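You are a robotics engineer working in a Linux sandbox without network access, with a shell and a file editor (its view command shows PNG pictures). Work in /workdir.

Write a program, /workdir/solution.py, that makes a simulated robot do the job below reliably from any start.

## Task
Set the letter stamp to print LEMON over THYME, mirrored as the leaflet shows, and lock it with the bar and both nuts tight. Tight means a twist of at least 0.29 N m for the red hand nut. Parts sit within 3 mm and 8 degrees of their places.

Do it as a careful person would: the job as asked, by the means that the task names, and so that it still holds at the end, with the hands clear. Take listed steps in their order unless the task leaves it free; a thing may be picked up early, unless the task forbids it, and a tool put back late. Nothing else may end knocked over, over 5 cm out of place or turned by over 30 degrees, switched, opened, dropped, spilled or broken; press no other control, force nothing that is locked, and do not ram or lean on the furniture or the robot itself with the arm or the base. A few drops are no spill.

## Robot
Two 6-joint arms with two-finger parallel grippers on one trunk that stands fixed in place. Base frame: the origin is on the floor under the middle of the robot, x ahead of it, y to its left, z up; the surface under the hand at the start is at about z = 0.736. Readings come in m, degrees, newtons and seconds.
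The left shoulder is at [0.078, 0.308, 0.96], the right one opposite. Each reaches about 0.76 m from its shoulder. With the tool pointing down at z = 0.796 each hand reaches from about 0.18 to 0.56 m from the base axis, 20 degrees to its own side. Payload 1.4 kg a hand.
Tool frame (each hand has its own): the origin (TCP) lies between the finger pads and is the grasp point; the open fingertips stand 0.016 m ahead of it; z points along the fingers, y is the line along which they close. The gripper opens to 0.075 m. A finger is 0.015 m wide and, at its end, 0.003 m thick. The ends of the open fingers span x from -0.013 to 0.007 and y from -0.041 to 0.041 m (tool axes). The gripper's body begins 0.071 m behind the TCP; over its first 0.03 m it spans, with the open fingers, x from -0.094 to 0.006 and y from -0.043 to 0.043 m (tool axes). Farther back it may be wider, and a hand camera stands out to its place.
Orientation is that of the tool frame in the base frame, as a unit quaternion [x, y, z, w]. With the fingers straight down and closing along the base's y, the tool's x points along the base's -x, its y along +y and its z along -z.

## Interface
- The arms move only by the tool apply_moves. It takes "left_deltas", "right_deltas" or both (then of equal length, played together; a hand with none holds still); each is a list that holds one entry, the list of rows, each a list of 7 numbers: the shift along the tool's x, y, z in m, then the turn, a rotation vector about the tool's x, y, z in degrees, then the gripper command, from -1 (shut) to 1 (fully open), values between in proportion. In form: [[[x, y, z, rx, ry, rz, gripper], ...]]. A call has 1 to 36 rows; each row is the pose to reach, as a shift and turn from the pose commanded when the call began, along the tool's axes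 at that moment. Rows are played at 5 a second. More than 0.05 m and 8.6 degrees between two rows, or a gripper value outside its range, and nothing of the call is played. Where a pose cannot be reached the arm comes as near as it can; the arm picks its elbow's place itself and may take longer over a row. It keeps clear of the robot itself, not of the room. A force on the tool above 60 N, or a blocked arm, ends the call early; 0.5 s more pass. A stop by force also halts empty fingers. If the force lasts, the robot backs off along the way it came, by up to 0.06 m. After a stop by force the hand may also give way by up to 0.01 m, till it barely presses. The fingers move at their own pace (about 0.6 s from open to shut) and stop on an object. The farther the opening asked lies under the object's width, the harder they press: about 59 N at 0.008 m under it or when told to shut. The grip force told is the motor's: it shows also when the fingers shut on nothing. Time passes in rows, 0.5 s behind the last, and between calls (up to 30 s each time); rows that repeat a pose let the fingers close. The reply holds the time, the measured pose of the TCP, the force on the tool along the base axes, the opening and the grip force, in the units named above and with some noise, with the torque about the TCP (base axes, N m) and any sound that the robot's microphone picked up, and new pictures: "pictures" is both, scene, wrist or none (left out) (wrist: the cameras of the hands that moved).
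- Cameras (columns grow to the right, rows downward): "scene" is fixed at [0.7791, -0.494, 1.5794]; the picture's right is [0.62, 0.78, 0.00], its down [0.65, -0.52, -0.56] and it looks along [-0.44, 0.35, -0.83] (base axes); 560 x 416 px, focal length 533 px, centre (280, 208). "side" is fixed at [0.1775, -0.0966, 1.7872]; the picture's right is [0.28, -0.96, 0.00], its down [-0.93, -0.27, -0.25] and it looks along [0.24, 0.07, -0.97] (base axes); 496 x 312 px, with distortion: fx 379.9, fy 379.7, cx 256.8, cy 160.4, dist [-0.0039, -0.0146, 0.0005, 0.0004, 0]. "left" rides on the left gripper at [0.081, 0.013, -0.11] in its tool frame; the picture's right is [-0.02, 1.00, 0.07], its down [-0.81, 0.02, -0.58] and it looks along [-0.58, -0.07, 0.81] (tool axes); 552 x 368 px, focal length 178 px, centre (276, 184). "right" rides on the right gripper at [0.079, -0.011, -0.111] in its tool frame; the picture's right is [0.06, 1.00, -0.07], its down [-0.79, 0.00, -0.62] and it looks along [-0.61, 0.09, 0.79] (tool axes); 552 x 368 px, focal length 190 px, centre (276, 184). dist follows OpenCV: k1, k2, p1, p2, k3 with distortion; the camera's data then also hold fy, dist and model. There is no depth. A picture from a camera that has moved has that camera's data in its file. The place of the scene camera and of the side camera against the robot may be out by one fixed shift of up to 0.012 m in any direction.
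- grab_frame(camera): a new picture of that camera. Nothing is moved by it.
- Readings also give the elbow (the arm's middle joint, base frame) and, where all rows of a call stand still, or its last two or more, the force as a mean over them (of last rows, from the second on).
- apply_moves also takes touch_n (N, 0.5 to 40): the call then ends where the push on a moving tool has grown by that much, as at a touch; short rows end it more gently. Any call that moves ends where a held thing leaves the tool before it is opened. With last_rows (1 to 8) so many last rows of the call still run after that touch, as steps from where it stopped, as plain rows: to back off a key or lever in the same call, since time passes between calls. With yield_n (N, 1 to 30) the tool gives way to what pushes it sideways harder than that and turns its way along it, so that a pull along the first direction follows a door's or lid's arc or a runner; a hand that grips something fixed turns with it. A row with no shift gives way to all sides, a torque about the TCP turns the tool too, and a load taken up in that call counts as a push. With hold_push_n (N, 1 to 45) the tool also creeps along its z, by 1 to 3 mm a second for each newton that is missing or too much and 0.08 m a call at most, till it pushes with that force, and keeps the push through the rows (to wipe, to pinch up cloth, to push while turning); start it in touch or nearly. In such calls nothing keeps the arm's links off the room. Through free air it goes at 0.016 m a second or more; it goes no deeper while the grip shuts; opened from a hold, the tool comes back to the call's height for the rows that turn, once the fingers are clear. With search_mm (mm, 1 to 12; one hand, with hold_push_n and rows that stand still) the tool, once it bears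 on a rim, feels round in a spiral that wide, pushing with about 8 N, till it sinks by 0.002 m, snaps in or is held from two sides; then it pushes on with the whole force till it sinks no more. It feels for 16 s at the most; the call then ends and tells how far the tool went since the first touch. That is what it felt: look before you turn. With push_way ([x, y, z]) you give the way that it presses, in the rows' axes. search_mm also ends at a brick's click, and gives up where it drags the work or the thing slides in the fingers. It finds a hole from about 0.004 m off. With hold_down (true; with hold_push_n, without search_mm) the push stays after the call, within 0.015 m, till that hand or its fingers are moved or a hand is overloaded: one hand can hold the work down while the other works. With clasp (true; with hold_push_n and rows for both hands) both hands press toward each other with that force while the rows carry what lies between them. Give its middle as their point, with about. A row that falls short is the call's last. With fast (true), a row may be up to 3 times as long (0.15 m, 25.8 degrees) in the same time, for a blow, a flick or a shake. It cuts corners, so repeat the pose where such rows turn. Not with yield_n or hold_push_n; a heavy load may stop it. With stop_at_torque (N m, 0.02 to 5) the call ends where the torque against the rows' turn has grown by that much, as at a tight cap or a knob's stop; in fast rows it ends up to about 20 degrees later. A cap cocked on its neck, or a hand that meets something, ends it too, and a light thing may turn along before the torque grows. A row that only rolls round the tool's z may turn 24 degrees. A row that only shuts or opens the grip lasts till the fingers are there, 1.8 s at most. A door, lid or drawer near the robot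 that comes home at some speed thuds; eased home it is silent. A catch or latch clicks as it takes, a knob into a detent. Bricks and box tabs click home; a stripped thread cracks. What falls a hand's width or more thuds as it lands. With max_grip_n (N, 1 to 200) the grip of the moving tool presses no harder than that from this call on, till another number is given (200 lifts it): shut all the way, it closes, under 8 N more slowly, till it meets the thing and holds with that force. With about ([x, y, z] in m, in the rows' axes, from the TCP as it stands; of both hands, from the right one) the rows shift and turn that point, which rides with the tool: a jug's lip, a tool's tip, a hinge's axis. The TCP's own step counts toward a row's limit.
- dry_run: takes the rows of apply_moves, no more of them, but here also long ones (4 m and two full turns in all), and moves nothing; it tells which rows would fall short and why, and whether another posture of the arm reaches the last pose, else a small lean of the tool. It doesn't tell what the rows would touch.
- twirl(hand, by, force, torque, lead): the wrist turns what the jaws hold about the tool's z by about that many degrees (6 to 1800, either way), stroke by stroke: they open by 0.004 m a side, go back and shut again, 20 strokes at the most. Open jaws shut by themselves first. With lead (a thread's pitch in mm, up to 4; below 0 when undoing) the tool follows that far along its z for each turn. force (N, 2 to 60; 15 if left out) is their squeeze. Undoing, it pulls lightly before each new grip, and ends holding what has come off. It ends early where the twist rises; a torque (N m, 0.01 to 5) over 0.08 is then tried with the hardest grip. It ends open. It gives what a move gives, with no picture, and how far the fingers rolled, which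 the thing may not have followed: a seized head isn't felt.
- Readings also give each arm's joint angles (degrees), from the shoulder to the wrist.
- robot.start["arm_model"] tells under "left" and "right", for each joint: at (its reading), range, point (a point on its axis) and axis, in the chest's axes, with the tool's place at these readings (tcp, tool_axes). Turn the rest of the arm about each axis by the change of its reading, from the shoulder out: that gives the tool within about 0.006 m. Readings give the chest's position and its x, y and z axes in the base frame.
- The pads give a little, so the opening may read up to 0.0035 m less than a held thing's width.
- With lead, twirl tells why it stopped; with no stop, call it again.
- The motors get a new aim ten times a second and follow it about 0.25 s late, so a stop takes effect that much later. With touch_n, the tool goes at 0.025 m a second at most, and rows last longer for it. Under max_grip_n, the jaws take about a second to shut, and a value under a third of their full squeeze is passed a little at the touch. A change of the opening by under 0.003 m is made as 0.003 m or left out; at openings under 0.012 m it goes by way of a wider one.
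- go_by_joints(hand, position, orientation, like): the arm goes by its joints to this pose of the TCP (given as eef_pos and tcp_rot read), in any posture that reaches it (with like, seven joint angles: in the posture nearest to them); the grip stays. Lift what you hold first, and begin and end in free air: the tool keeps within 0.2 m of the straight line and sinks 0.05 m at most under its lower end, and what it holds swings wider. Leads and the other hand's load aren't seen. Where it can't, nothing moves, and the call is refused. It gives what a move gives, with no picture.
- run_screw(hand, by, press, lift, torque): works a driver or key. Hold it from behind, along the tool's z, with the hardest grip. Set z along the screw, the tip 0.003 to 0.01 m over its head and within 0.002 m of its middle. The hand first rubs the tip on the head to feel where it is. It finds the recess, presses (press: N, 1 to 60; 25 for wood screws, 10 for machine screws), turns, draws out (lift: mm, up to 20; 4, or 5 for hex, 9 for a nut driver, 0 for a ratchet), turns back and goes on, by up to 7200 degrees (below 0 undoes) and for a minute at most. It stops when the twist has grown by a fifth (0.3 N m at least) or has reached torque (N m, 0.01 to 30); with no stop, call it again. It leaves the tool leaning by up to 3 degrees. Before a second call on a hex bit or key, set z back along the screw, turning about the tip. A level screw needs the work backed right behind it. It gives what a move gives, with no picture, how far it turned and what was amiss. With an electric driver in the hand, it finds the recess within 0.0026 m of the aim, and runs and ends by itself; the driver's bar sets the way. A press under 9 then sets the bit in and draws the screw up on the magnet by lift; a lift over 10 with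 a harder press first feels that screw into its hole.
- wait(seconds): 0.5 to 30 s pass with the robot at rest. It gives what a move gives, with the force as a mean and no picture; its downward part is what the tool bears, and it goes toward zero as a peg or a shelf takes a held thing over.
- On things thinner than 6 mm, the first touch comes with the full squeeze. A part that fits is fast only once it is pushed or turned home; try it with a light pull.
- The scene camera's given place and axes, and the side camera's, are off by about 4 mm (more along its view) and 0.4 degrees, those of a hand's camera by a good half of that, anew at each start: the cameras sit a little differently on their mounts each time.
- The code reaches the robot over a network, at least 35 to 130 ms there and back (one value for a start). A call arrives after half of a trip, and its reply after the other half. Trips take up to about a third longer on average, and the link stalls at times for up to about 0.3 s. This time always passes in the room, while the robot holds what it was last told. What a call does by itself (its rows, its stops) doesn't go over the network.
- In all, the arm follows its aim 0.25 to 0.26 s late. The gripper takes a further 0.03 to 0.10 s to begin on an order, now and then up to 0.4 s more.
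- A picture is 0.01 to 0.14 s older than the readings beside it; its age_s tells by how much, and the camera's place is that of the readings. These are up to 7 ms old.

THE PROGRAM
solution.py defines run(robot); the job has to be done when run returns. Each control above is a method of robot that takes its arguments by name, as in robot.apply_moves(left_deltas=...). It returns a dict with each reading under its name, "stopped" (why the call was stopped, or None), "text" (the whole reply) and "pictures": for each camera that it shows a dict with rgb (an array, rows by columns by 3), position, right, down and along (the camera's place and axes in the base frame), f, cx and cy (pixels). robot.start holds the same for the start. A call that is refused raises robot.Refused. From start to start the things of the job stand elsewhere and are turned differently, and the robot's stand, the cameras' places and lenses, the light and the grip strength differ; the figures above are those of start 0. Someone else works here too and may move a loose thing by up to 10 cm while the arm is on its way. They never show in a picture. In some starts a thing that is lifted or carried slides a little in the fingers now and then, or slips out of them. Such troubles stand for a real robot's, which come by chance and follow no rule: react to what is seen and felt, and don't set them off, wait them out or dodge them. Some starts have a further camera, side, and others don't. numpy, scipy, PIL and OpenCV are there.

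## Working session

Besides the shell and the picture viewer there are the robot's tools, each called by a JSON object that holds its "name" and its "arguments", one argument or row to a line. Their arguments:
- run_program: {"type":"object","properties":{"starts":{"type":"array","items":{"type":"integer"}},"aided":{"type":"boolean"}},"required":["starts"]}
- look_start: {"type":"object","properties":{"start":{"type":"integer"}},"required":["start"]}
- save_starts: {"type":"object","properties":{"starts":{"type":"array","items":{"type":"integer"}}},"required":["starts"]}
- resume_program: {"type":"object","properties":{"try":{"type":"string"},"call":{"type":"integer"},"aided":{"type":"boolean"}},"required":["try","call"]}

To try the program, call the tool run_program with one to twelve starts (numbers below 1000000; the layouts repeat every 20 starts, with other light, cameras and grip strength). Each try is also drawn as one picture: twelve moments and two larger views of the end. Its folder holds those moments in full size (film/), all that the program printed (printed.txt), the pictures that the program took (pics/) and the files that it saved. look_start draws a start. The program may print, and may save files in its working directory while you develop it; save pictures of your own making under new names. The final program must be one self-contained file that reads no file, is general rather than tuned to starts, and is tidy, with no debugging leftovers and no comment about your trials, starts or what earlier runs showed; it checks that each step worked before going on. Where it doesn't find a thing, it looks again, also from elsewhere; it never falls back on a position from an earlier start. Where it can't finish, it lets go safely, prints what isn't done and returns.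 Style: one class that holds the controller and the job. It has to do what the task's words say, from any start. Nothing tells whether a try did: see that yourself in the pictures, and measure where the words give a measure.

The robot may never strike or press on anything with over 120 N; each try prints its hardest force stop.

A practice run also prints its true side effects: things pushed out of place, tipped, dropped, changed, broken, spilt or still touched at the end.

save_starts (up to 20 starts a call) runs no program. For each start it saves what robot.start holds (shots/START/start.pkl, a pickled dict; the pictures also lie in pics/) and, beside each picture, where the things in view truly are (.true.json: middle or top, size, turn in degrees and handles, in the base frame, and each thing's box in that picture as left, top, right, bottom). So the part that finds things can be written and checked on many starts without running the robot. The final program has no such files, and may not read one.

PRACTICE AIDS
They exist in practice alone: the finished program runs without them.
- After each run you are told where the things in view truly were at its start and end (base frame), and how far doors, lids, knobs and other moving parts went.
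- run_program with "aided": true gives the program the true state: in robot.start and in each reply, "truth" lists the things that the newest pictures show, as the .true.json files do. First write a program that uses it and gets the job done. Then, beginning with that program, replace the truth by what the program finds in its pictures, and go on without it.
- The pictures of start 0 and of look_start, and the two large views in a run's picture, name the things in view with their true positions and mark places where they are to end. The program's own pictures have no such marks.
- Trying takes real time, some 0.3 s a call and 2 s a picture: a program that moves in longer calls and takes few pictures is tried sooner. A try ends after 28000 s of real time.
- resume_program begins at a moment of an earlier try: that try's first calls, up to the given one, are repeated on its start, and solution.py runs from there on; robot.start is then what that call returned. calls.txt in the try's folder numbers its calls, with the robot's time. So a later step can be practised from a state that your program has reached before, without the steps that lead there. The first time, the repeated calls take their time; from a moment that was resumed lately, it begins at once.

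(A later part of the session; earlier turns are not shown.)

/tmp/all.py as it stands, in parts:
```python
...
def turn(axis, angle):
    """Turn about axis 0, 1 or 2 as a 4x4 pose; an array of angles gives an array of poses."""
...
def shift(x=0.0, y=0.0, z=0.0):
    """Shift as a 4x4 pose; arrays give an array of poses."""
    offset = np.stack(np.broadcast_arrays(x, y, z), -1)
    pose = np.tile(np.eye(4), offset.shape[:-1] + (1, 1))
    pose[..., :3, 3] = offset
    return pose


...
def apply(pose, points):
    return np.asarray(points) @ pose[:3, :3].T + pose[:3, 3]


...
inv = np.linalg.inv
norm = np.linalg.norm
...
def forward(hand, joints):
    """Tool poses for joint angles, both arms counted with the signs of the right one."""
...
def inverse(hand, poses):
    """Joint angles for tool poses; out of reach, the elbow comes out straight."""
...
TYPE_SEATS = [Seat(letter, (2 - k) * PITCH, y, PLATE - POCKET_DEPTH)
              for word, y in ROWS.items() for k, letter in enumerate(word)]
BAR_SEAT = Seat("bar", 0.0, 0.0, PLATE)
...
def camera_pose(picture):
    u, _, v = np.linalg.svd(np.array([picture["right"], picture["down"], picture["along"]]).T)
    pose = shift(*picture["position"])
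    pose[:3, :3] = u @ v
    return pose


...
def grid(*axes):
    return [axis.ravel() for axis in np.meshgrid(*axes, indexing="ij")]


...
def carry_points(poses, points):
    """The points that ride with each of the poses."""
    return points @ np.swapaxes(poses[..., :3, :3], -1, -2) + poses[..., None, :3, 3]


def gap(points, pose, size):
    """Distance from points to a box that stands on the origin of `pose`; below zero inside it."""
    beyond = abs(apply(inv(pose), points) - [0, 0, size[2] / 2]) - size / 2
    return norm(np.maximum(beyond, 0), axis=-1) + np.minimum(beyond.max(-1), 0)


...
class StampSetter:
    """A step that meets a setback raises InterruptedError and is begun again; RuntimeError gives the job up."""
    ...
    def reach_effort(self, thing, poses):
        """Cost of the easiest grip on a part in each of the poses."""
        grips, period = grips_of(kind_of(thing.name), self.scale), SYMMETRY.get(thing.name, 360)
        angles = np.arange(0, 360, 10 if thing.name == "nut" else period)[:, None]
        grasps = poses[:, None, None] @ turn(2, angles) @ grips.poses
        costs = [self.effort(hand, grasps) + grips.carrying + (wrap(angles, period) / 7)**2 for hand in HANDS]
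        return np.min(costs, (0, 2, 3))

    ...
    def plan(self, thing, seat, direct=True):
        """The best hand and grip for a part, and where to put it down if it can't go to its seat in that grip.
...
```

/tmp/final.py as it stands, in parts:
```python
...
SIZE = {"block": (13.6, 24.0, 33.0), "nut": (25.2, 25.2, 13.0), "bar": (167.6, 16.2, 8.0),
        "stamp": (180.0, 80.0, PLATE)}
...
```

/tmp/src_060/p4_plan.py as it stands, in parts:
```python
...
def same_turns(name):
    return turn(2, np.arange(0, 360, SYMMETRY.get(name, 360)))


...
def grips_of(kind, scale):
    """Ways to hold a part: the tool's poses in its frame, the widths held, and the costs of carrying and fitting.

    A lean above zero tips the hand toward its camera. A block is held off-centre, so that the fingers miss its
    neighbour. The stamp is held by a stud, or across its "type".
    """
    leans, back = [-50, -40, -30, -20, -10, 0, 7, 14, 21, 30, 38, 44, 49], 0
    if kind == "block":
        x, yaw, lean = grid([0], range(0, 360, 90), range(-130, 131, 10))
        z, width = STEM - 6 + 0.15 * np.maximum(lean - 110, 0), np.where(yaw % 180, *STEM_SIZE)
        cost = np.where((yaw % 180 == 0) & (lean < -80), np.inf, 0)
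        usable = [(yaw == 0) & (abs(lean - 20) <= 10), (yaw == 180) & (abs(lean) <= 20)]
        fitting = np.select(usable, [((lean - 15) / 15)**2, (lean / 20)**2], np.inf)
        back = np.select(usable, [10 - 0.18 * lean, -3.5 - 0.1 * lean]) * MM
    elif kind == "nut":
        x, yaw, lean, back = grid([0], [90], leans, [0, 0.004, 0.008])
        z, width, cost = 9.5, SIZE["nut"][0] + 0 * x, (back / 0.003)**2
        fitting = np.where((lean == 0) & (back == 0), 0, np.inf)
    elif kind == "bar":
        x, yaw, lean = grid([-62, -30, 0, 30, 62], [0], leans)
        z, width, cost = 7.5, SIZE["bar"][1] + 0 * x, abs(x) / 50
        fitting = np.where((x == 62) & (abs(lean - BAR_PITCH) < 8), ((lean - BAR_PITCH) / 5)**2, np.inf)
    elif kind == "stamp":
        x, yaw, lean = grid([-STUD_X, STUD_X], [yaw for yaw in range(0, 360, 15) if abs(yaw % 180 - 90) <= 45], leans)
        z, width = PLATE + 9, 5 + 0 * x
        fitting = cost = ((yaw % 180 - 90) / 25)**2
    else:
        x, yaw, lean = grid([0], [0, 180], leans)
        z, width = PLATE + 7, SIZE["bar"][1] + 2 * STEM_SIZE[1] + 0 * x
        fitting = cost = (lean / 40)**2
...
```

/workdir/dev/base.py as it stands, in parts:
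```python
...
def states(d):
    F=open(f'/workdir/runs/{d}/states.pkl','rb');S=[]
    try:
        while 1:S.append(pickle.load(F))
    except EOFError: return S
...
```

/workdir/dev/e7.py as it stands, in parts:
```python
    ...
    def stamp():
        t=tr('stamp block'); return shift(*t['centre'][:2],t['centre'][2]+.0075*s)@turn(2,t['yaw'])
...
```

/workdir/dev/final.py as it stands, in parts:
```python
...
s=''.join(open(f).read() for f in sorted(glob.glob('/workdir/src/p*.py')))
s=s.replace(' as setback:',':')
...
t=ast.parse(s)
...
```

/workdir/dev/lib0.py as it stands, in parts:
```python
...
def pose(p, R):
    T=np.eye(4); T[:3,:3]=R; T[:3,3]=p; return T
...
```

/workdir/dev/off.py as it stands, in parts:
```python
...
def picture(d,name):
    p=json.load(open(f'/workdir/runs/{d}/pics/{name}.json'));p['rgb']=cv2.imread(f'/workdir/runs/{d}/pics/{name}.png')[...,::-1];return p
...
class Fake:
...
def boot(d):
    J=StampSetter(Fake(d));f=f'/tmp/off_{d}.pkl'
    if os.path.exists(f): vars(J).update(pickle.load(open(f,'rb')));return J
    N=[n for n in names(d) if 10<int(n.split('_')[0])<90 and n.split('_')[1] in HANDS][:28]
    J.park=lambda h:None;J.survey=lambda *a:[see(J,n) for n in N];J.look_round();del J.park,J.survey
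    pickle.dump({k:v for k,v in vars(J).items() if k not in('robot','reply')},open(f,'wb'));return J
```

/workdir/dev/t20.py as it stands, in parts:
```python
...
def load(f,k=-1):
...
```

```bash
cd /workdir; cat > /tmp/z.py <<'E'
import json,glob,os,cv2,numpy as np
d='runs/060_start551'
P=np.array([0.466,0.076,0.755])
out=[]
for n in ['868_right','893_left','895_left','900_left','907_left','936_left','940_left']:
    p=json.load(open(f'{d}/pics/{n}.json'))
    v=P-np.array(p['position']);z=v@np.array(p['along'])
    u=p['cx']+p['f']*(v@np.array(p['right']))/z;w=p['cy']+p['f']*(v@np.array(p['down']))/z
    print(n,round(u),round(w),round(z,3))
    im=cv2.imread(f'{d}/pics/{n}.png')
    c=cv2.resize(cv2.getRectSubPix(im,(120,120),(float(np.clip(u,60,490)),float(np.clip(w,60,300)))),(300,300),interpolation=cv2.INTER_CUBIC)
    cv2.putText(c,n,(1,290),0,0.5,(0,255,255),1);out.append(c)
for f,(u,w) in [('01_48s',(270,130)),('06_857s',(250,170)),('08_1382s',(350,130)),('09_1614s',(300,130)),('10_1987s',(300,130))]:
    im=cv2.imread(f'{d}/film/{f}.png')
    c=cv2.resize(cv2.getRectSubPix(im,(200,200),(u,w)),(300,300),interpolation=cv2.INTER_CUBIC)
    cv2.putText(c,f,(1,290),0,0.5,(0,255,255),1);out.append(c)
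cv2.imwrite('/tmp/Z.png',np.vstack([np.hstack(out[i:i+4]) for i in range(0,len(out),4)]))
E
python /tmp/z.py; ls runs/060_start551/pics | grep png | sort -n | awk -F_ '$1>=893 && $1<=945' | tr '\n' ' '
```

```text
868_right 498 115 0.175
893_left 495 -71 0.138
895_left 184 153 0.233
900_left 488 -64 0.144
907_left 508 -83 0.135
936_left 432 97 0.173
940_left 501 -81 0.136
893_left.png 895_left.png 900_left.png 902_left.png 907_left.png 909_left.png 920_left.png 922_left.png 924_left.png 929_left.png 934_left.png 936_left.png 940_left.png 942_left.png 
```

View /tmp/Z.png

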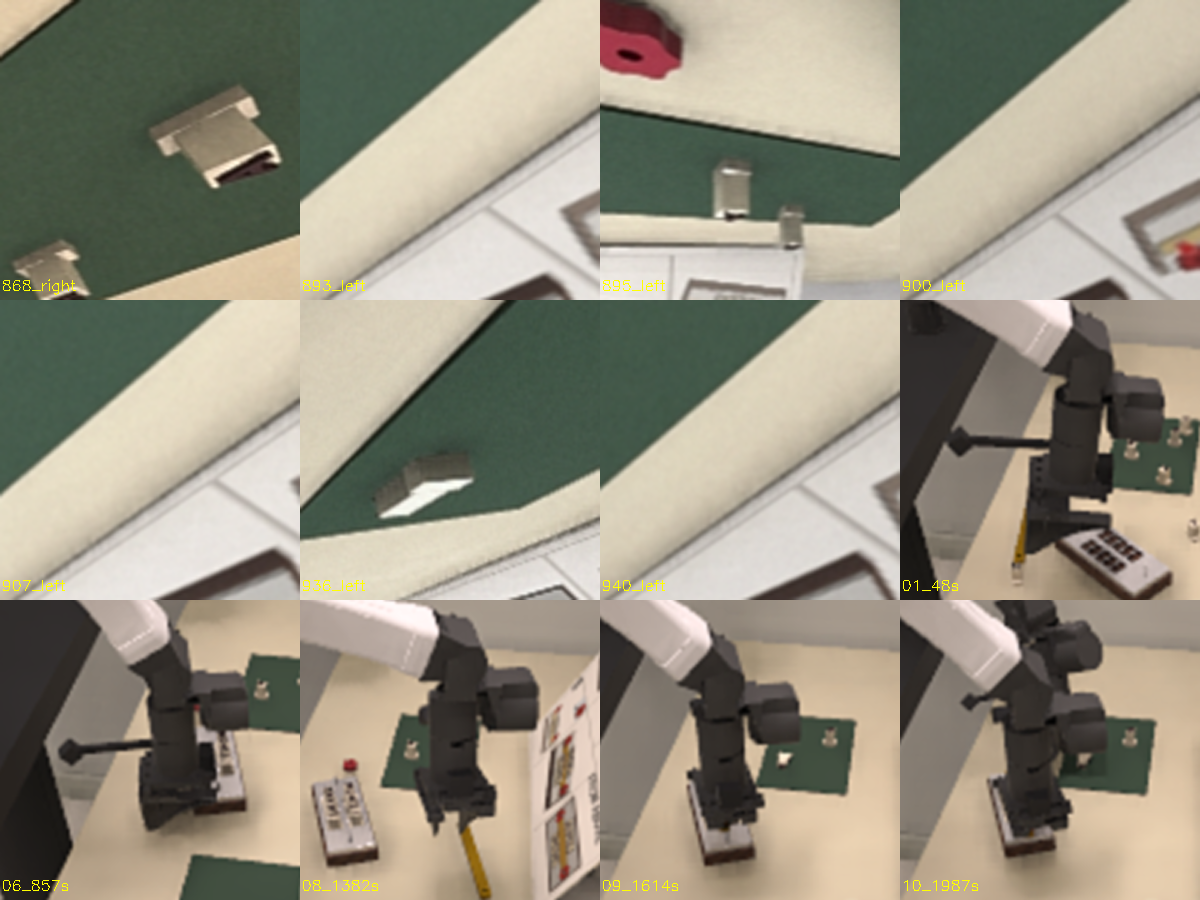

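{"name": "save_starts", "arguments": {
  "starts": [551]
}}

```text
shots/551: start.pkl, pics/000_scene.true.json, pics/000_right.true.json, pics/000_left.true.json, pics/000_side.true.json
```

```bash
cd /workdir; cat dev/base.py; grep -n "backdrop" src/p6_look.py; grep -n "def check_spot" -A32 src/p6_look.py; grep -n "^SIZE" -A2 src/p2_shapes.py
cat > /tmp/droop.py <<'E'
import json,cv2,numpy as np
d='runs/060_start551'
out=[]
for n in ['882_left','887_left','890_left','893_left','895_left','900_left','902_left','907_left','909_left','929_left','934_left','936_left']:
    im=cv2.imread(f'{d}/pics/{n}.png')
    c=cv2.resize(cv2.getRectSubPix(im,(90,110),(285,165)),(270,330),interpolation=cv2.INTER_CUBIC)
    cv2.putText(c,n,(1,14),0,0.5,(0,0,255),1);out.append(c)
cv2.imwrite('/tmp/Z.png',np.vstack([np.hstack(out[i:i+6]) for i in range(0,len(out),6)]))
E
python /tmp/droop.py
```

```text
import os;os.environ['OMP_NUM_THREADS']='1';os.environ['OPENBLAS_NUM_THREADS']='1'
import glob,pickle,sys,time
_s=''.join(open(_f).read() for _f in sorted(glob.glob('/workdir/src/p*.py')));open('/tmp/all.py','w').write(_s);exec(compile(_s,'/tmp/all.py','exec'))
sys.path.append('/workdir/dev')
from mont import mont
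from crop import crop
cv2.setNumThreads(1)
np.set_printoptions(precision=2,suppress=True,linewidth=200)
def meas(o,h):
    T=shift(*o[h+'_eef_pos']);T[:3,:3]=Rotation.from_quat(o[h+'_tcp_rot']).as_matrix();return T
def show(l,size=None,m=None):
    im=(255*(l/(m or np.percentile(l,99.5))).clip(0,1)**(1/2.2)).astype(np.uint8)[...,::-1]
    if size: k=size/max(im.shape);im=cv2.resize(im,None,fx=k,fy=k,interpolation=cv2.INTER_CUBIC)
    return np.ascontiguousarray(im)
def tname(t):
    n=t['name'];return 'stamp' if 'stamp block' in n else 'nut' if 'nut' in n else 'bar' if 'bar' in n else n[7].upper() if 'block' in n else 'mat'
def label(im,s): cv2.putText(im,s,(2,12),0,.42,(255,0,0),1);return im
class End(BaseException): pass
class Replay:
    class Refused(Exception): pass
    def __init__(s,d,stop=None):
        s.d=d if '/' in d else '/workdir/runs/'+d;s.log=pickle.load(open(s.d+'/log.pkl','rb'))[:stop];s.k=0;s.np=-1;s.N=sorted({int(os.path.basename(f).split('_')[0]) for f in glob.glob(s.d+'/pics/*.png')});s.start=s.next('start',{})
    def next(s,n,kw):
        if s.k>=len(s.log): raise End('log ended')
        m,k,o=s.log[s.k]
        if m!=n or set(k)!=set(kw) or k.get('camera')!=kw.get('camera'): raise End(f'diverged at {s.k}: {m} {list(k)} vs {n} {list(kw)}')
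        s.k+=1;o=dict(o)
        if o['pictures']:
            s.np+=1;o['pictures']={c:dict(p,rgb=cv2.imread(f'{s.d}/pics/{s.N[s.np]:03d}_{c}.png')[...,::-1]) for c,p in o['pictures'].items()}
        return o
    def __getattr__(s,n): return lambda **kw:s.next(n,kw)
QUIET=False
def note(*a):
    if not QUIET: print(*[np.round(x,2).tolist() if isinstance(x,(float,np.ndarray,np.floating)) else x for x in a])
def versus(*a): return ''
def keep(*a): pass
def snap(*a): pass
def restore(*a): return False
def seated(*a): return ''
def states(d):
    F=open(f'/workdir/runs/{d}/states.pkl','rb');S=[]
    try:
        while 1:S.append(pickle.load(F))
    except EOFError: return S
def at(d,call):
    """controller with the last state kept before that call, whose next robot call is number `call`"""
    J=StampSetter.__new__(StampSetter);vars(J).update([s for c,s in states(d) if c<call][-1]);R=J.robot=Replay(d)
    R.k=call;R.np=sum(bool(l[2]['pictures']) for l in R.log[:call])-1;J.reply=[l[2] for l in R.log[:call] if l[0]!='grab_frame'][-1];return J
def pic(d,p):
    """controller, view and truth at picture number p"""
    L=pickle.load(open(f'/workdir/runs/{d}/log.pkl','rb'));k=[k for k,l in enumerate(L) if l[2]['pictures']][p];J=at(d,k)
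    return J,J.look(L[k][1]['camera']),L[k][2].get('truth')
def truepose(t): return shift(*t['centre'][:2],t['foot_top_z'][0])@turn(2,t['yaw'])
def pair(m,s='',size=300):
    a,b,u=m.debug;k=np.percentile(a,99.5);ims=[]
    for x in (a,b*(0.3+0.7*u[...,None])):
        im=np.zeros((size,size,3),np.uint8);y=show(x,size,k)[:size,:size];im[:y.shape[0],:y.shape[1]]=y;ims.append(im)
    return label(np.hstack(ims),s)
182:        self.middle, self.backdrop = rough[:2, 3], rough[0, 3] + WORKING_DEPTH
266:    def check_spot(self, view, thing, spot):
267-        """Makes sure that the table is bare where a thing is to be put; any edge there is marked on the map."""
268-        self.hide_load(view, 1.4)
269-        for other in self.things:
270-            if other.trust > 0.3 and other is not self.arms[view.hand].load:
271-                hide(view, apply(other.pose, self.corners_of(other.name, 0.006) * [1, 1, 1 + (other is self.stamp)]))
272-        light, clear, places = plan_view(view, spot[:3, 3], 0.11, 0.002)
273-        sharp = norm(edge_field(np.log(light + 0.004)), axis=2) > 0.17**2
274-        edges = places[sharp & (cv2.erode(clear.astype(np.uint8), disc(2)) > 0)]
275-        edges = edges[gap(edges, spot, self.size_of(thing.name)) < 0.005]
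276-        if len(edges) > 8:
277-            for edge in edges:
278-                room = norm(self.ground.places - edge, axis=2) - 0.006
279-                self.ground.footing = np.minimum(self.ground.footing, room).clip(0)
280-            raise InterruptedError("the place was not free")
281-
282-    def sight_near(self, view, thing):
283-        """The best sighting at a thing's place, or else one nearby that may be it and is not known as another."""
284-        def plausible(sighting):
285-            middle, unread = self.middle_of(sighting), sighting.name == "?"
286-            on_table = self.ground_at(self.ground.inside, middle) > (0.02 if unread else -0.01)
287-            may_have_strayed = middle[0] < self.limits[0] if unread else thing.name in (sighting.name, "?")
288-            return (on_table and self.room_at(middle, thing, 0.3) > 0.004
289-                    and (norm((middle - centre)[:2]) < 0.03 or may_have_strayed))
290-
291-        centre = self.middle_of(thing)
292-        centre[2] = self.table + self.ground_at(self.ground.mats, centre) * MAT * MM
293-        for reach in (0.02, 0.14)[:1 + (thing.trust > 0.3)]:
294-            found = [sighting for guise in guises_of(kind_of(thing.name))
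295-                     for sighting in sight(view, guise, centre, reach, self.scale) if plausible(sighting)]
296-            note("  near", thing.name, reach, [(f.name, f.quality) for f in found])
297-            if found:
298-                return max(found, key=lambda sighting: sighting.quality - 0.3 * (sighting.name == "?"))
7:SIZE = {"block": (13.6, 24.0, 33.0), "nut": (25.2, 25.2, 13.0), "bar": (167.6, 16.2, 8.0),
8-        "stamp": (180.0, 80.0, PLATE)}
9-MAT, THREAD = 4.0, 0.8
```

View /tmp/Z.png

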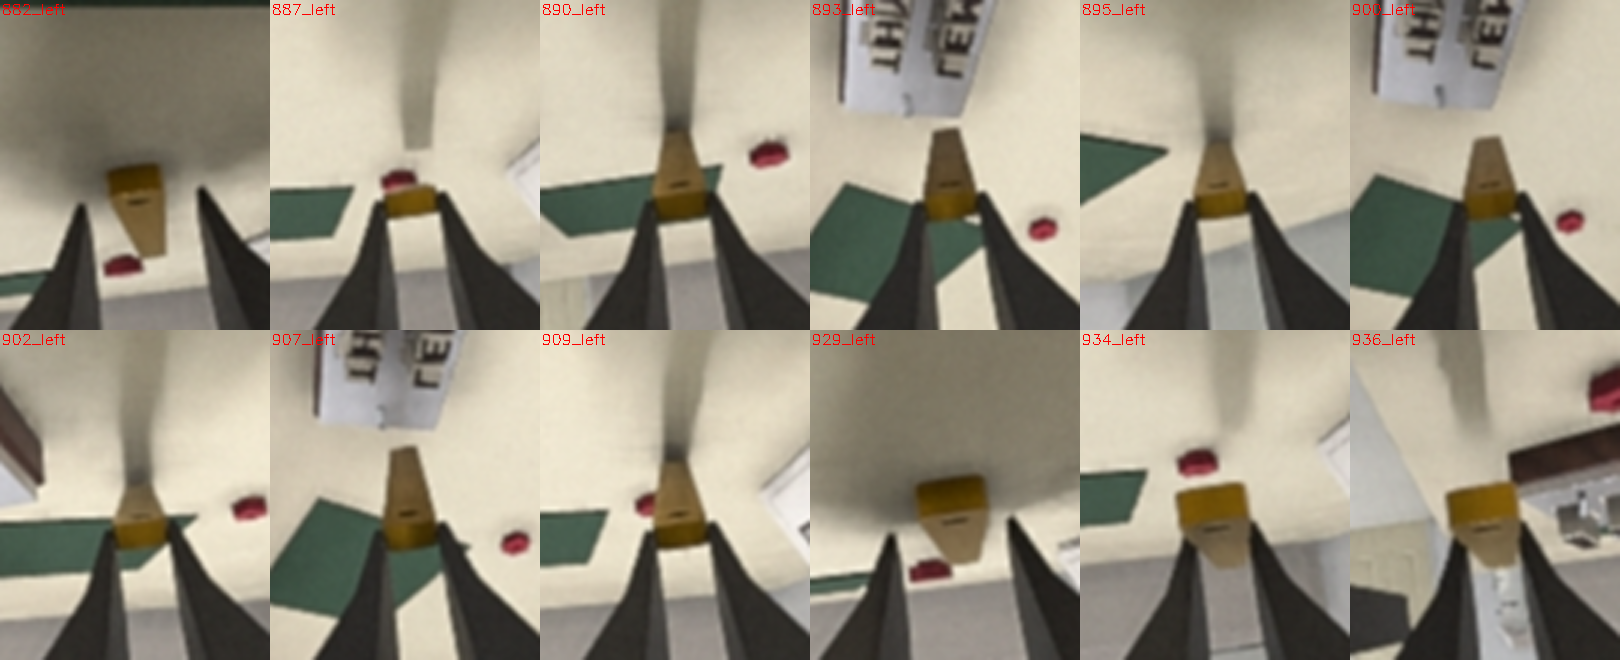

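```bash
cd /workdir; cat > /tmp/g.py <<'E'
exec(open('/workdir/dev/off.py').read())
import re
leans=[-50, -40, -30, -20, -10, 0, 7, 14, 21, 30, 38, 44, 49]
x,_,lean=grid([-62,-30,0,30,62],[0],leans)
C=Counter()
for f in sorted(glob.glob('runs/05*/printed.txt')):
    for l in open(f):
        m=re.search(r'plan bar (\w+) cost (\S+) take (\S+) grip (\d+) slack \S+ tilt (\S+) (.*)',l)
        if m:
            k=int(m[4]);C[abs(x[k]),lean[k]]+=1
            if abs(x[k])==62 and abs(lean[k])>25 or (m[6].startswith('[') and float(m[6][1:].split(',')[0])>0.5): print(f.split('/')[1],l.split()[0],m[1],m[2],m[3],x[k],lean[k],m[5],m[6])
print(sorted((int(a),int(b),c) for (a,b),c in C.items()))
n=0;far=Counter()
for f in sorted(glob.glob('runs/05*/printed.txt')):
    for l in open(f):
        m=re.search(r'plan (\S+) .* tilt \S+ \[(\S+), (\S+)\]',l)
        if m: far[round(float(m[2])*20)/20]+=1
print(sorted(far.items()))
d='060_start551';J=StampSetter(Fake(d));h='left'
T={n:camera_pose(picture(d,n))@inv(J.arms[h].given_mount) for n in ['890_left','893_left','895_left','900_left','902_left','907_left','909_left']}
N=list(T)
print('lean',np.degrees(np.arccos(-T['895_left'][2,2])))
end=T['895_left'][:3,3]+0.13*np.r_[T['895_left'][:2,2]/norm(T['895_left'][:2,2]),0];end[2]=0.742;end=apply(inv(T['895_left']),end)
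for a,b in zip(N,N[1:]):
    qa,qb=inverse(h,T[a]),inverse(h,T[b]);P=forward(h,qa+np.linspace(0,1,60)[:,None]*(qb-qa))
    pts=carry_points(P,np.linspace(0,1,20)[:,None]*end)
    print(a,b,'least gap to A, mm',1000*gap(pts,shift(0.466,0.076,0.745),np.array([.02,.02,.033])).min()-8)
E
python /tmp/g.py
```

```text
[]
[]
lean 42.15396814394
890_left 893_left least gap to A, mm 168.3705681638006
893_left 895_left least gap to A, mm 10.691030491527542
895_left 900_left least gap to A, mm 9.678880171689084
900_left 902_left least gap to A, mm 168.96983006526372
902_left 907_left least gap to A, mm 168.96983006526372
907_left 909_left least gap to A, mm 175.4122745711075
```

```bash
cd /workdir; ls runs | tail -70 | tr '\n' ' '; ls runs/059_start53*/ | head -20; grep -rh "plan" runs/059_start531/*.txt | head -8; grep -n "def note" -A8 dev/*.py | head -30
```

```text
052_start430 052_start431 052_start433 052_start435 052_start436 052_start438 052_start439 053_start368 054_start441 054_start442 054_start443 054_start444 054_start445 054_start446 054_start448 054_start449 054_start452 054_start453 054_start454 054_start457 055_start445 055_start465 056_start480 056_start481 056_start482 056_start483 056_start484 056_start485 056_start486 056_start487 056_start488 056_start489 056_start490 056_start491 057_start500 057_start501 057_start502 057_start503 057_start504 057_start505 057_start506 057_start507 057_start508 057_start509 057_start510 057_start511 059_start503 059_start510 059_start511 059_start512 059_start513 059_start514 059_start515 059_start516 059_start517 059_start518 059_start519 059_start531 060_start542 060_start543 060_start544 060_start545 060_start546 060_start547 060_start548 060_start549 060_start550 060_start551 060_start552 060_start553 calls.txt
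film
film.png
log.pkl
notes.txt
pics
printed.txt
snaps.pkl
solution.py
states.pkl
[87 p39 157s] plan L right cost 0.47 take 0.03 grip 14 slack 0 tilt 10 direct
[132 p49 237s] plan E left cost 4.63 take 0.27 grip 70 slack 0 tilt 30 [0.48 -0.06]
[160 p55 279s] plan E right cost 0.09 take 0 grip 67 slack 0 tilt 0.09 direct
[205 p65 358s] plan M right cost 5.33 take 0.76 grip 71 slack 0 tilt 40 [0.5 -0.1]
[231 p71 402s] plan M right cost 0.09 take 0 grip 67 slack 0 tilt 0.15 direct
[276 p81 478s] plan O left cost 0.45 take 0.09 grip 14 slack 0 tilt 10.03 direct
[312 p89 532s] plan N left cost 0.41 take 0.05 grip 14 slack 0 tilt 10 direct
[346 p97 584s] plan T left cost 4.34 take 0.12 grip 42 slack 0 tilt 20.01 [0.32 0.1]
dev/base.py:33:def note(*a):
dev/base.py-34-    if not QUIET: print(*[np.round(x,2).tolist() if isinstance(x,(float,np.ndarray,np.floating)) else x for x in a])
dev/base.py-35-def versus(*a): return ''
dev/base.py-36-def keep(*a): pass
dev/base.py-37-def snap(*a): pass
dev/base.py-38-def restore(*a): return False
dev/base.py-39-def seated(*a): return ''
dev/base.py-40-def states(d):
dev/base.py-41-    F=open(f'/workdir/runs/{d}/states.pkl','rb');S=[]
--
dev/rec.py:16:def note(*a):
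dev/rec.py-17-    _notes.append(f"[{len(_R.log)-1} p{sum(bool(l[2]['pictures']) for l in _R.log)-1} {[l[2]['t'] for l in _R.log if 't' in l[2]][-1]:.0f}s] "+' '.join(_fmt(x) for x in a))
dev/rec.py-18-def run(robot):
dev/rec.py-19-    global _R
dev/rec.py-20-    _R=_Rec(robot);t0=_time.process_time()
dev/rec.py-21-    try: _run(_R)
dev/rec.py-22-    except Exception: _notes.append(_tb.format_exc());print(_notes[-1][-120:])
dev/rec.py-23-    finally:
dev/rec.py-24-        note('cpu',_time.process_time()-t0)
```

```bash
cd /workdir; sed -i "s#runs/05\*/printed.txt#runs/0[45]*/notes.txt#; s#m\[6\]\[1:\].split(',')\[0\]#m[6][1:].split()[0]#; s#\\\\\[(\\\\S+), (\\\\S+)#\\\\[(\\\\S+) (\\\\S+)#" /tmp/g.py; sed -i "s#0\[45\]\*#05*#" /tmp/g.py; python /tmp/g.py; cmp solution.py runs/060_start542/solution.py && echo same
```

```text
052_start431 [572 right 32.32 24.81 62 -20 19.99 [0.51 -0.15]
054_start444 [563 right 6.32 0.03 0 -10 10 [0.56 -0.09]
054_start457 [658 right 9.96 1.24 62 0 0.36 [0.52 -0.05]
[(0, -10, 6), (0, 0, 9), (0, 7, 7), (0, 14, 1), (0, 21, 1), (0, 30, 1), (30, -20, 1), (30, 7, 1), (62, -20, 1), (62, 0, 3), (62, 14, 36), (62, 21, 4)]
[(0.25, 16), (0.3, 41), (0.35, 85), (0.4, 24), (0.45, 40), (0.5, 24), (0.55, 10), (0.6, 1)]
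lean 42.15396814394
890_left 893_left least gap to A, mm 168.3705681638006
893_left 895_left least gap to A, mm 10.691030491527542
895_left 900_left least gap to A, mm 9.678880171689084
900_left 902_left least gap to A, mm 168.96983006526372
902_left 907_left least gap to A, mm 168.96983006526372
907_left 909_left least gap to A, mm 175.4122745711075
same
```

```bash
cd /workdir; nproc; cat > /tmp/h.py <<'E'
exec(open('/workdir/dev/off.py').read())
QUIET=True
for d in sorted(glob.glob('runs/059*'))+['runs/054_start444','runs/054_start457','runs/052_start431']:
    S=states(d[5:]);s=S[-1][1]
    L=[l for l in open(d+'/notes.txt') if '] plan ' in l and not l.strip().endswith('direct')]
    xs=[(l.split()[4],float(l.split('[')[2].split()[0])) for l in L]
    print(d[5:],round(s.get('backdrop',0),3),np.round(s['limits'][0],3),[(n,round(s.get('backdrop',0)-x,2)) for n,x in xs if s.get('backdrop',0)-x<0.12])
J=boot('060_start551');print(J.backdrop,J.limits,[(t.name,t.pose[:2,3].round(3).tolist()) for t in J.things])
E
time python /tmp/h.py; sed -n 176,215p src/p6_look.py
```

```text
2
059_start503 0 0.733 [('T', -0.32), ('H', -0.32), ('Y', -0.44), ('M', -0.32), ('bar', -0.38), ('nut', -0.32), ('nut', -0.32)]
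059_start510 0 0.578 [('Y', -0.44), ('M', -0.28), ('nut', -0.28)]
059_start511 0 0.721 [('M', -0.52), ('M', -0.32), ('T', -0.32)]
059_start512 0 0.699 [('E', -0.55), ('bar', -0.39), ('T', -0.37), ('H', -0.35), ('Y', -0.35), ('nut', -0.47)]
059_start513 0 0.688 [('N', -0.37), ('M', -0.41), ('M', -0.41), ('M', -0.43), ('M', -0.35), ('O', -0.35), ('T', -0.43), ('H', -0.43), ('Y', -0.43), ('nut', -0.37)]
059_start514 0 0.68 [('?', -0.34), ('?', -0.51), ('L', -0.49), ('E', -0.35), ('O', -0.35), ('T', -0.35), ('bar', -0.39), ('nut', -0.35), ('nut', -0.35)]
059_start515 0 0.638 [('bar', -0.44), ('M', -0.48), ('Y', -0.48)]
059_start516 0 0.674 [('E', -0.34), ('M', -0.3), ('N', -0.3), ('T', -0.3), ('Y', -0.3), ('E', -0.3), ('bar', -0.32)]
059_start517 0 0.775 [('O', -0.45), ('bar', -0.43), ('L', -0.51), ('N', -0.45), ('M', -0.51), ('H', -0.47), ('Y', -0.47), ('nut', -0.45), ('nut', -0.47)]
059_start518 0 0.663 [('L', -0.3), ('Y', -0.34), ('M', -0.34), ('nut', -0.3)]
059_start519 0 0.642 [('E', -0.28), ('M', -0.26), ('T', -0.34), ('nut', -0.28), ('nut', -0.28)]
059_start531 0 0.73 [('E', -0.48), ('M', -0.5), ('T', -0.32), ('Y', -0.48), ('M', -0.32)]
054_start444 0 0.723 [('L', -0.34), ('M', -0.34), ('O', -0.34), ('Y', -0.34), ('E', -0.34), ('bar', -0.56), ('nut', -0.34)]
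054_start457 0 0.771 [('bar', -0.44), ('L', -0.44), ('N', -0.5), ('O', -0.6), ('M', -0.5), ('N', -0.5), ('H', -0.46), ('Y', -0.46), ('bar', -0.52), ('nut', -0.46)]
        if rough is None:
            for hand in HANDS:
                self.view_from_above([hand], np.array([0.48, ARM_BASE[hand][1] / 3, self.table]), 0.3, 0.15)
                rough = self.spot_stamp() if rough is None else rough
        if rough is None:
            raise RuntimeError("the stamp is not in view")
        self.middle, self.backdrop = rough[:2, 3], rough[0, 3] + WORKING_DEPTH
        self.limits = rough[[0, 1, 1], 3] + [0.11, -0.48, 0.48]
        views = self.survey(*self.middle)
        self.views = views  #dev
        guesses, rises = rough @ turn(2, [-7, 0, 7]), np.arange(-0.03, 0.04, 0.012)
        stamps = [sighting for view in views for sighting in self.sight_stamp(view, (), guesses, 0.09, rises)
                  if sighting.quality > 0.6]
        if len(stamps) < 3:
            raise InterruptedError("the stamp was not seen clearly")
        self.calibrate(views, [max(self.group(stamps, 0.06), key=len)])
        parts = self.sight_all(views, ("block", "nut", "bar"))
        for tolerance in (0.02, 0.01):
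            self.calibrate(views, [group for group in self.group(stamps + parts, tolerance) if len(group) > 2])
        self.enlist(views, max(self.group(stamps, 0.008), key=len) + parts + self.sight_all(views, ["?"]))
        self.stamp = self.things[0]
        self.stamp.checked = True
        self.map_ground(views)
        note("things", *[f"{t.name}:{t.trust:.2f}{versus(self, t)}" for t in self.things if t.trust or "FALSE" not in versus(self, t)], len(self.things))
        note("errors", *[self.arms[h].errors for h in HANDS])

    # ------------------------------------------------------------ keeping track of things

    def hide_load(self, view, stretch=1.0):
        load = self.arms[view.hand].load
        if load:
            fingers = np.concatenate([finger_corners(side, load.width) for side in (-1, 1)])
            for corners in (apply(load.held, self.corners_of(load.name, 0.003) * [stretch, 1, 1]), fingers):
                hide(view, apply(self.tool(view.hand), corners))

    def locate_stamp(self, view, loose=()):
        """Renews the stamp's pose from a picture, with `loose` parts lying on it; False if it isn't seen."""
        self.hide_load(view)
        fitted = self.fitted + loose
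        guess = shift(*self.stamp.pose[:2, 3], self.table) @ turn(2, heading(self.stamp.pose[:, 0]))Traceback (most recent call last):
  File "/tmp/h.py", line 4, in <module>
    S=states(d[5:]);s=S[-1][1]
  File "<string>", line 41, in states
FileNotFoundError: [Errno 2] No such file or directory: '/workdir/runs/052_start431/states.pkl'

real	0m2.661s
user	0m0.657s
sys	0m1.246s
```

```bash
cd /workdir; cat > /tmp/h.py <<'E'
exec(open('/workdir/dev/off.py').read())
QUIET=True
J=boot('060_start551');print(J.backdrop,J.limits,[(t.name,t.pose[:2,3].round(3).tolist(),round(t.trust,1)) for t in J.things])
QUIET=False
J.things=[t for t in J.things if t.name not in 'LEMONTHY' or t.trust<0.3]
J.fitted=tuple(TYPE_SEATS)
bar=max([t for t in J.things if t.name=='bar'],key=lambda t:t.trust);p0=bar.pose.copy()
for x,y,yaw in ((0.40,-0.09,105),(0.40,-0.09,-75)):
    J.stamp.pose=J.berth=shift(x,y,J.table)@turn(2,yaw)
    bar.pose=p0;print('stamp',x,y,yaw,'reach',J.reach_effort(bar,bar.pose[None]));J.arms['right'].failures=[];J.plan(bar,BAR_SEAT)
    bar.pose=shift(0.555,-0.19,J.table)@turn(2,105);print(' far: reach',J.reach_effort(bar,bar.pose[None]))
    for k in range(3):
        p=J.plan(bar,BAR_SEAT);J.arms[p.hand].failures.append(bar.pose@p.grip)
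    J.arms['left'].failures=[]
E
time python /tmp/h.py
```

```text
0.646 (np.float64(0.646), np.float64(-0.657), np.float64(0.303)) [('stamp', [0.462, -0.185], np.float64(3.8)), ('bar', [0.322, -0.119], np.float64(3.2)), ('A', [0.464, 0.077], np.float64(2.8)), ('nut', [0.366, 0.038], np.float64(1.7)), ('Y', [0.575, -0.109], np.float64(1.6)), ('H', [0.335, -0.228], np.float64(1.4)), ('nut', [0.586, -0.267], np.float64(1.3)), ('L', [0.347, -0.399], np.float64(1.2)), ('T', [0.528, 0.016], np.float64(1.1)), ('M', [0.619, -0.06], np.float64(1.1)), ('O', [0.552, 0.165], np.float64(0.9)), ('N', [0.313, 0.178], np.float64(0.7)), ('E', [0.627, 0.188], np.float64(0.5)), ('R', [0.537, 0.129], np.float64(0.5)), ('E', [0.484, -0.55], np.float64(0.4)), ('bar', [0.32, -0.084], np.float64(0.4)), ('M', [0.702, -0.307], np.float64(0.2)), ('bar', [0.719, -0.199], np.float64(0.1)), ('?', [0.717, -0.045], 0.0), ('?', [0.553, -0.001], 0.0), ('?', [0.561, 0.195], 0.0), ('?', [0.541, -0.445], 0.0), ('?', [0.417, -0.293], 0.0), ('?', [0.545, -0.297], 0.0), ('?', [0.429, -0.001], 0.0), ('?', [0.437, 0.199], 0.0), ('?', [0.413, -0.445], 0.0), ('?', [0.709, -0.097], 0.0), ('?', [0.697, -0.193], 0.0), ('?', [0.701, -0.145], 0.0), ('?', [0.645, -0.021], 0.0), ('?', [0.649, 0.063], 0.0), ('?', [0.649, 0.011], 0.0), ('?', [0.633, -0.237], 0.0), ('?', [0.641, -0.073], 0.0), ('?', [0.657, 0.147], 0.0), ('?', [0.653, 0.103], 0.0), ('?', [0.249, -0.161], 0.0), ('?', [0.637, -0.181], 0.0)]
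stamp 0.4 -0.09 105 reach [0.]
plan bar right cost 1.69 take 1.63 grip 59 slack 0 tilt 12.23 direct
 far: reach [0.04]
plan bar right cost 1.4 take 1.34 grip 59 slack 0 tilt 14.0 direct
plan bar right cost 3.52 take 3.46 grip 59 slack 0 tilt 14.0 direct
plan bar right cost 5.44 take 0.07 grip 32 slack 0 tilt 7.0 [0.52, -0.14]
stamp 0.4 -0.09 -75 reach [0.]
plan bar right cost 1.89 take 1.63 grip 59 slack 0 tilt 12.23 direct
 far: reach [0.04]
plan bar right cost 1.6 take 1.34 grip 59 slack 0 tilt 14.0 direct
plan bar right cost 3.72 take 3.46 grip 59 slack 0 tilt 14.0 direct
plan bar right cost 5.65 take 0.07 grip 32 slack 0 tilt 7.0 [0.52, -0.14]
real	1m49.481s
user	1m42.719s
sys	0m1.543s
```

```bash
cd /workdir; python - <<'E'
p='src/p4_plan.py';s=open(p).read()
a='''        z, width, cost = 7.5, SIZE["bar"][1] + 0 * x, abs(x) / 50
'''
b='''        z, width = 7.5, SIZE["bar"][1] + 0 * x
        cost = abs(x) / 50 + (abs(x) == 62) * (np.maximum(abs(lean) - 25, 0) / 6)**2
'''
assert s.count(a)==1;s=s.replace(a,b)
a='''    neighbour. The stamp is held by a stud, or across its "type".
'''
b='''    neighbour. The bar may swing down where a leaning hand holds it by its end. The stamp is held by a stud, or
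    across its "type".
'''
assert s.count(a)==1;s=s.replace(a,b)
open(p,'w').write(s)
E
python dev/final.py; diff runs/060_start542/solution.py solution.py; python -c "import solution"
cat > /tmp/h.py <<'E'
exec(open('/workdir/dev/off.py').read())
J=boot('060_start551')
J.things=[t for t in J.things if t.name not in 'LEMONTHY' or t.trust<0.3]
J.fitted=tuple(TYPE_SEATS)
bar=max([t for t in J.things if t.name=='bar'],key=lambda t:t.trust)
J.stamp.pose=J.berth=shift(0.39,-0.09,J.table)@turn(2,105)
bar.pose=shift(0.56,-0.17,J.table)@turn(2,100)
G=grips_of('bar',J.scale)
J.arms['right'].failures=[bar.pose@t@g for t in same_turns('bar') for g in G.poses]
new=G.carrying.copy()
x,_,lean=grid([-62,-30,0,30,62],[0],[-50, -40, -30, -20, -10, 0, 7, 14, 21, 30, 38, 44, 49])
for name,c in (('old',abs(x)/50),('new',new)):
    G.carrying=c;p=J.plan(bar,BAR_SEAT);k=abs(G.poses-p.grip).sum((1,2)).argmin();print(name,p.hand,x[k],lean[k])
E
time python /tmp/h.py
```

```text
lines 2266 undefined {'reason'} unused {'_', '__init__'}
attrs never read {None}
long 0
835c835,836
<     neighbour. The stamp is held by a stud, or across its "type".
---
>     neighbour. The bar may swing down where a leaning hand holds it by its end. The stamp is held by a stud, or
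>     across its "type".
851c852,853
<         z, width, cost = 7.5, SIZE["bar"][1] + 0 * x, abs(x) / 50
---
>         z, width = 7.5, SIZE["bar"][1] + 0 * x
>         cost = abs(x) / 50 + (abs(x) == 62) * (np.maximum(abs(lean) - 25, 0) / 6)**2
plan bar left cost 10.87 take 3.59 grip 11 slack 0 tilt 44.0 [0.5, -0.18]
old left -62 44
plan bar right cost 23.1 take 23.04 grip 59 slack 0 tilt 14.0 direct
new right 62 14
real	0m8.407s
user	0m7.969s
sys	0m0.203s
```

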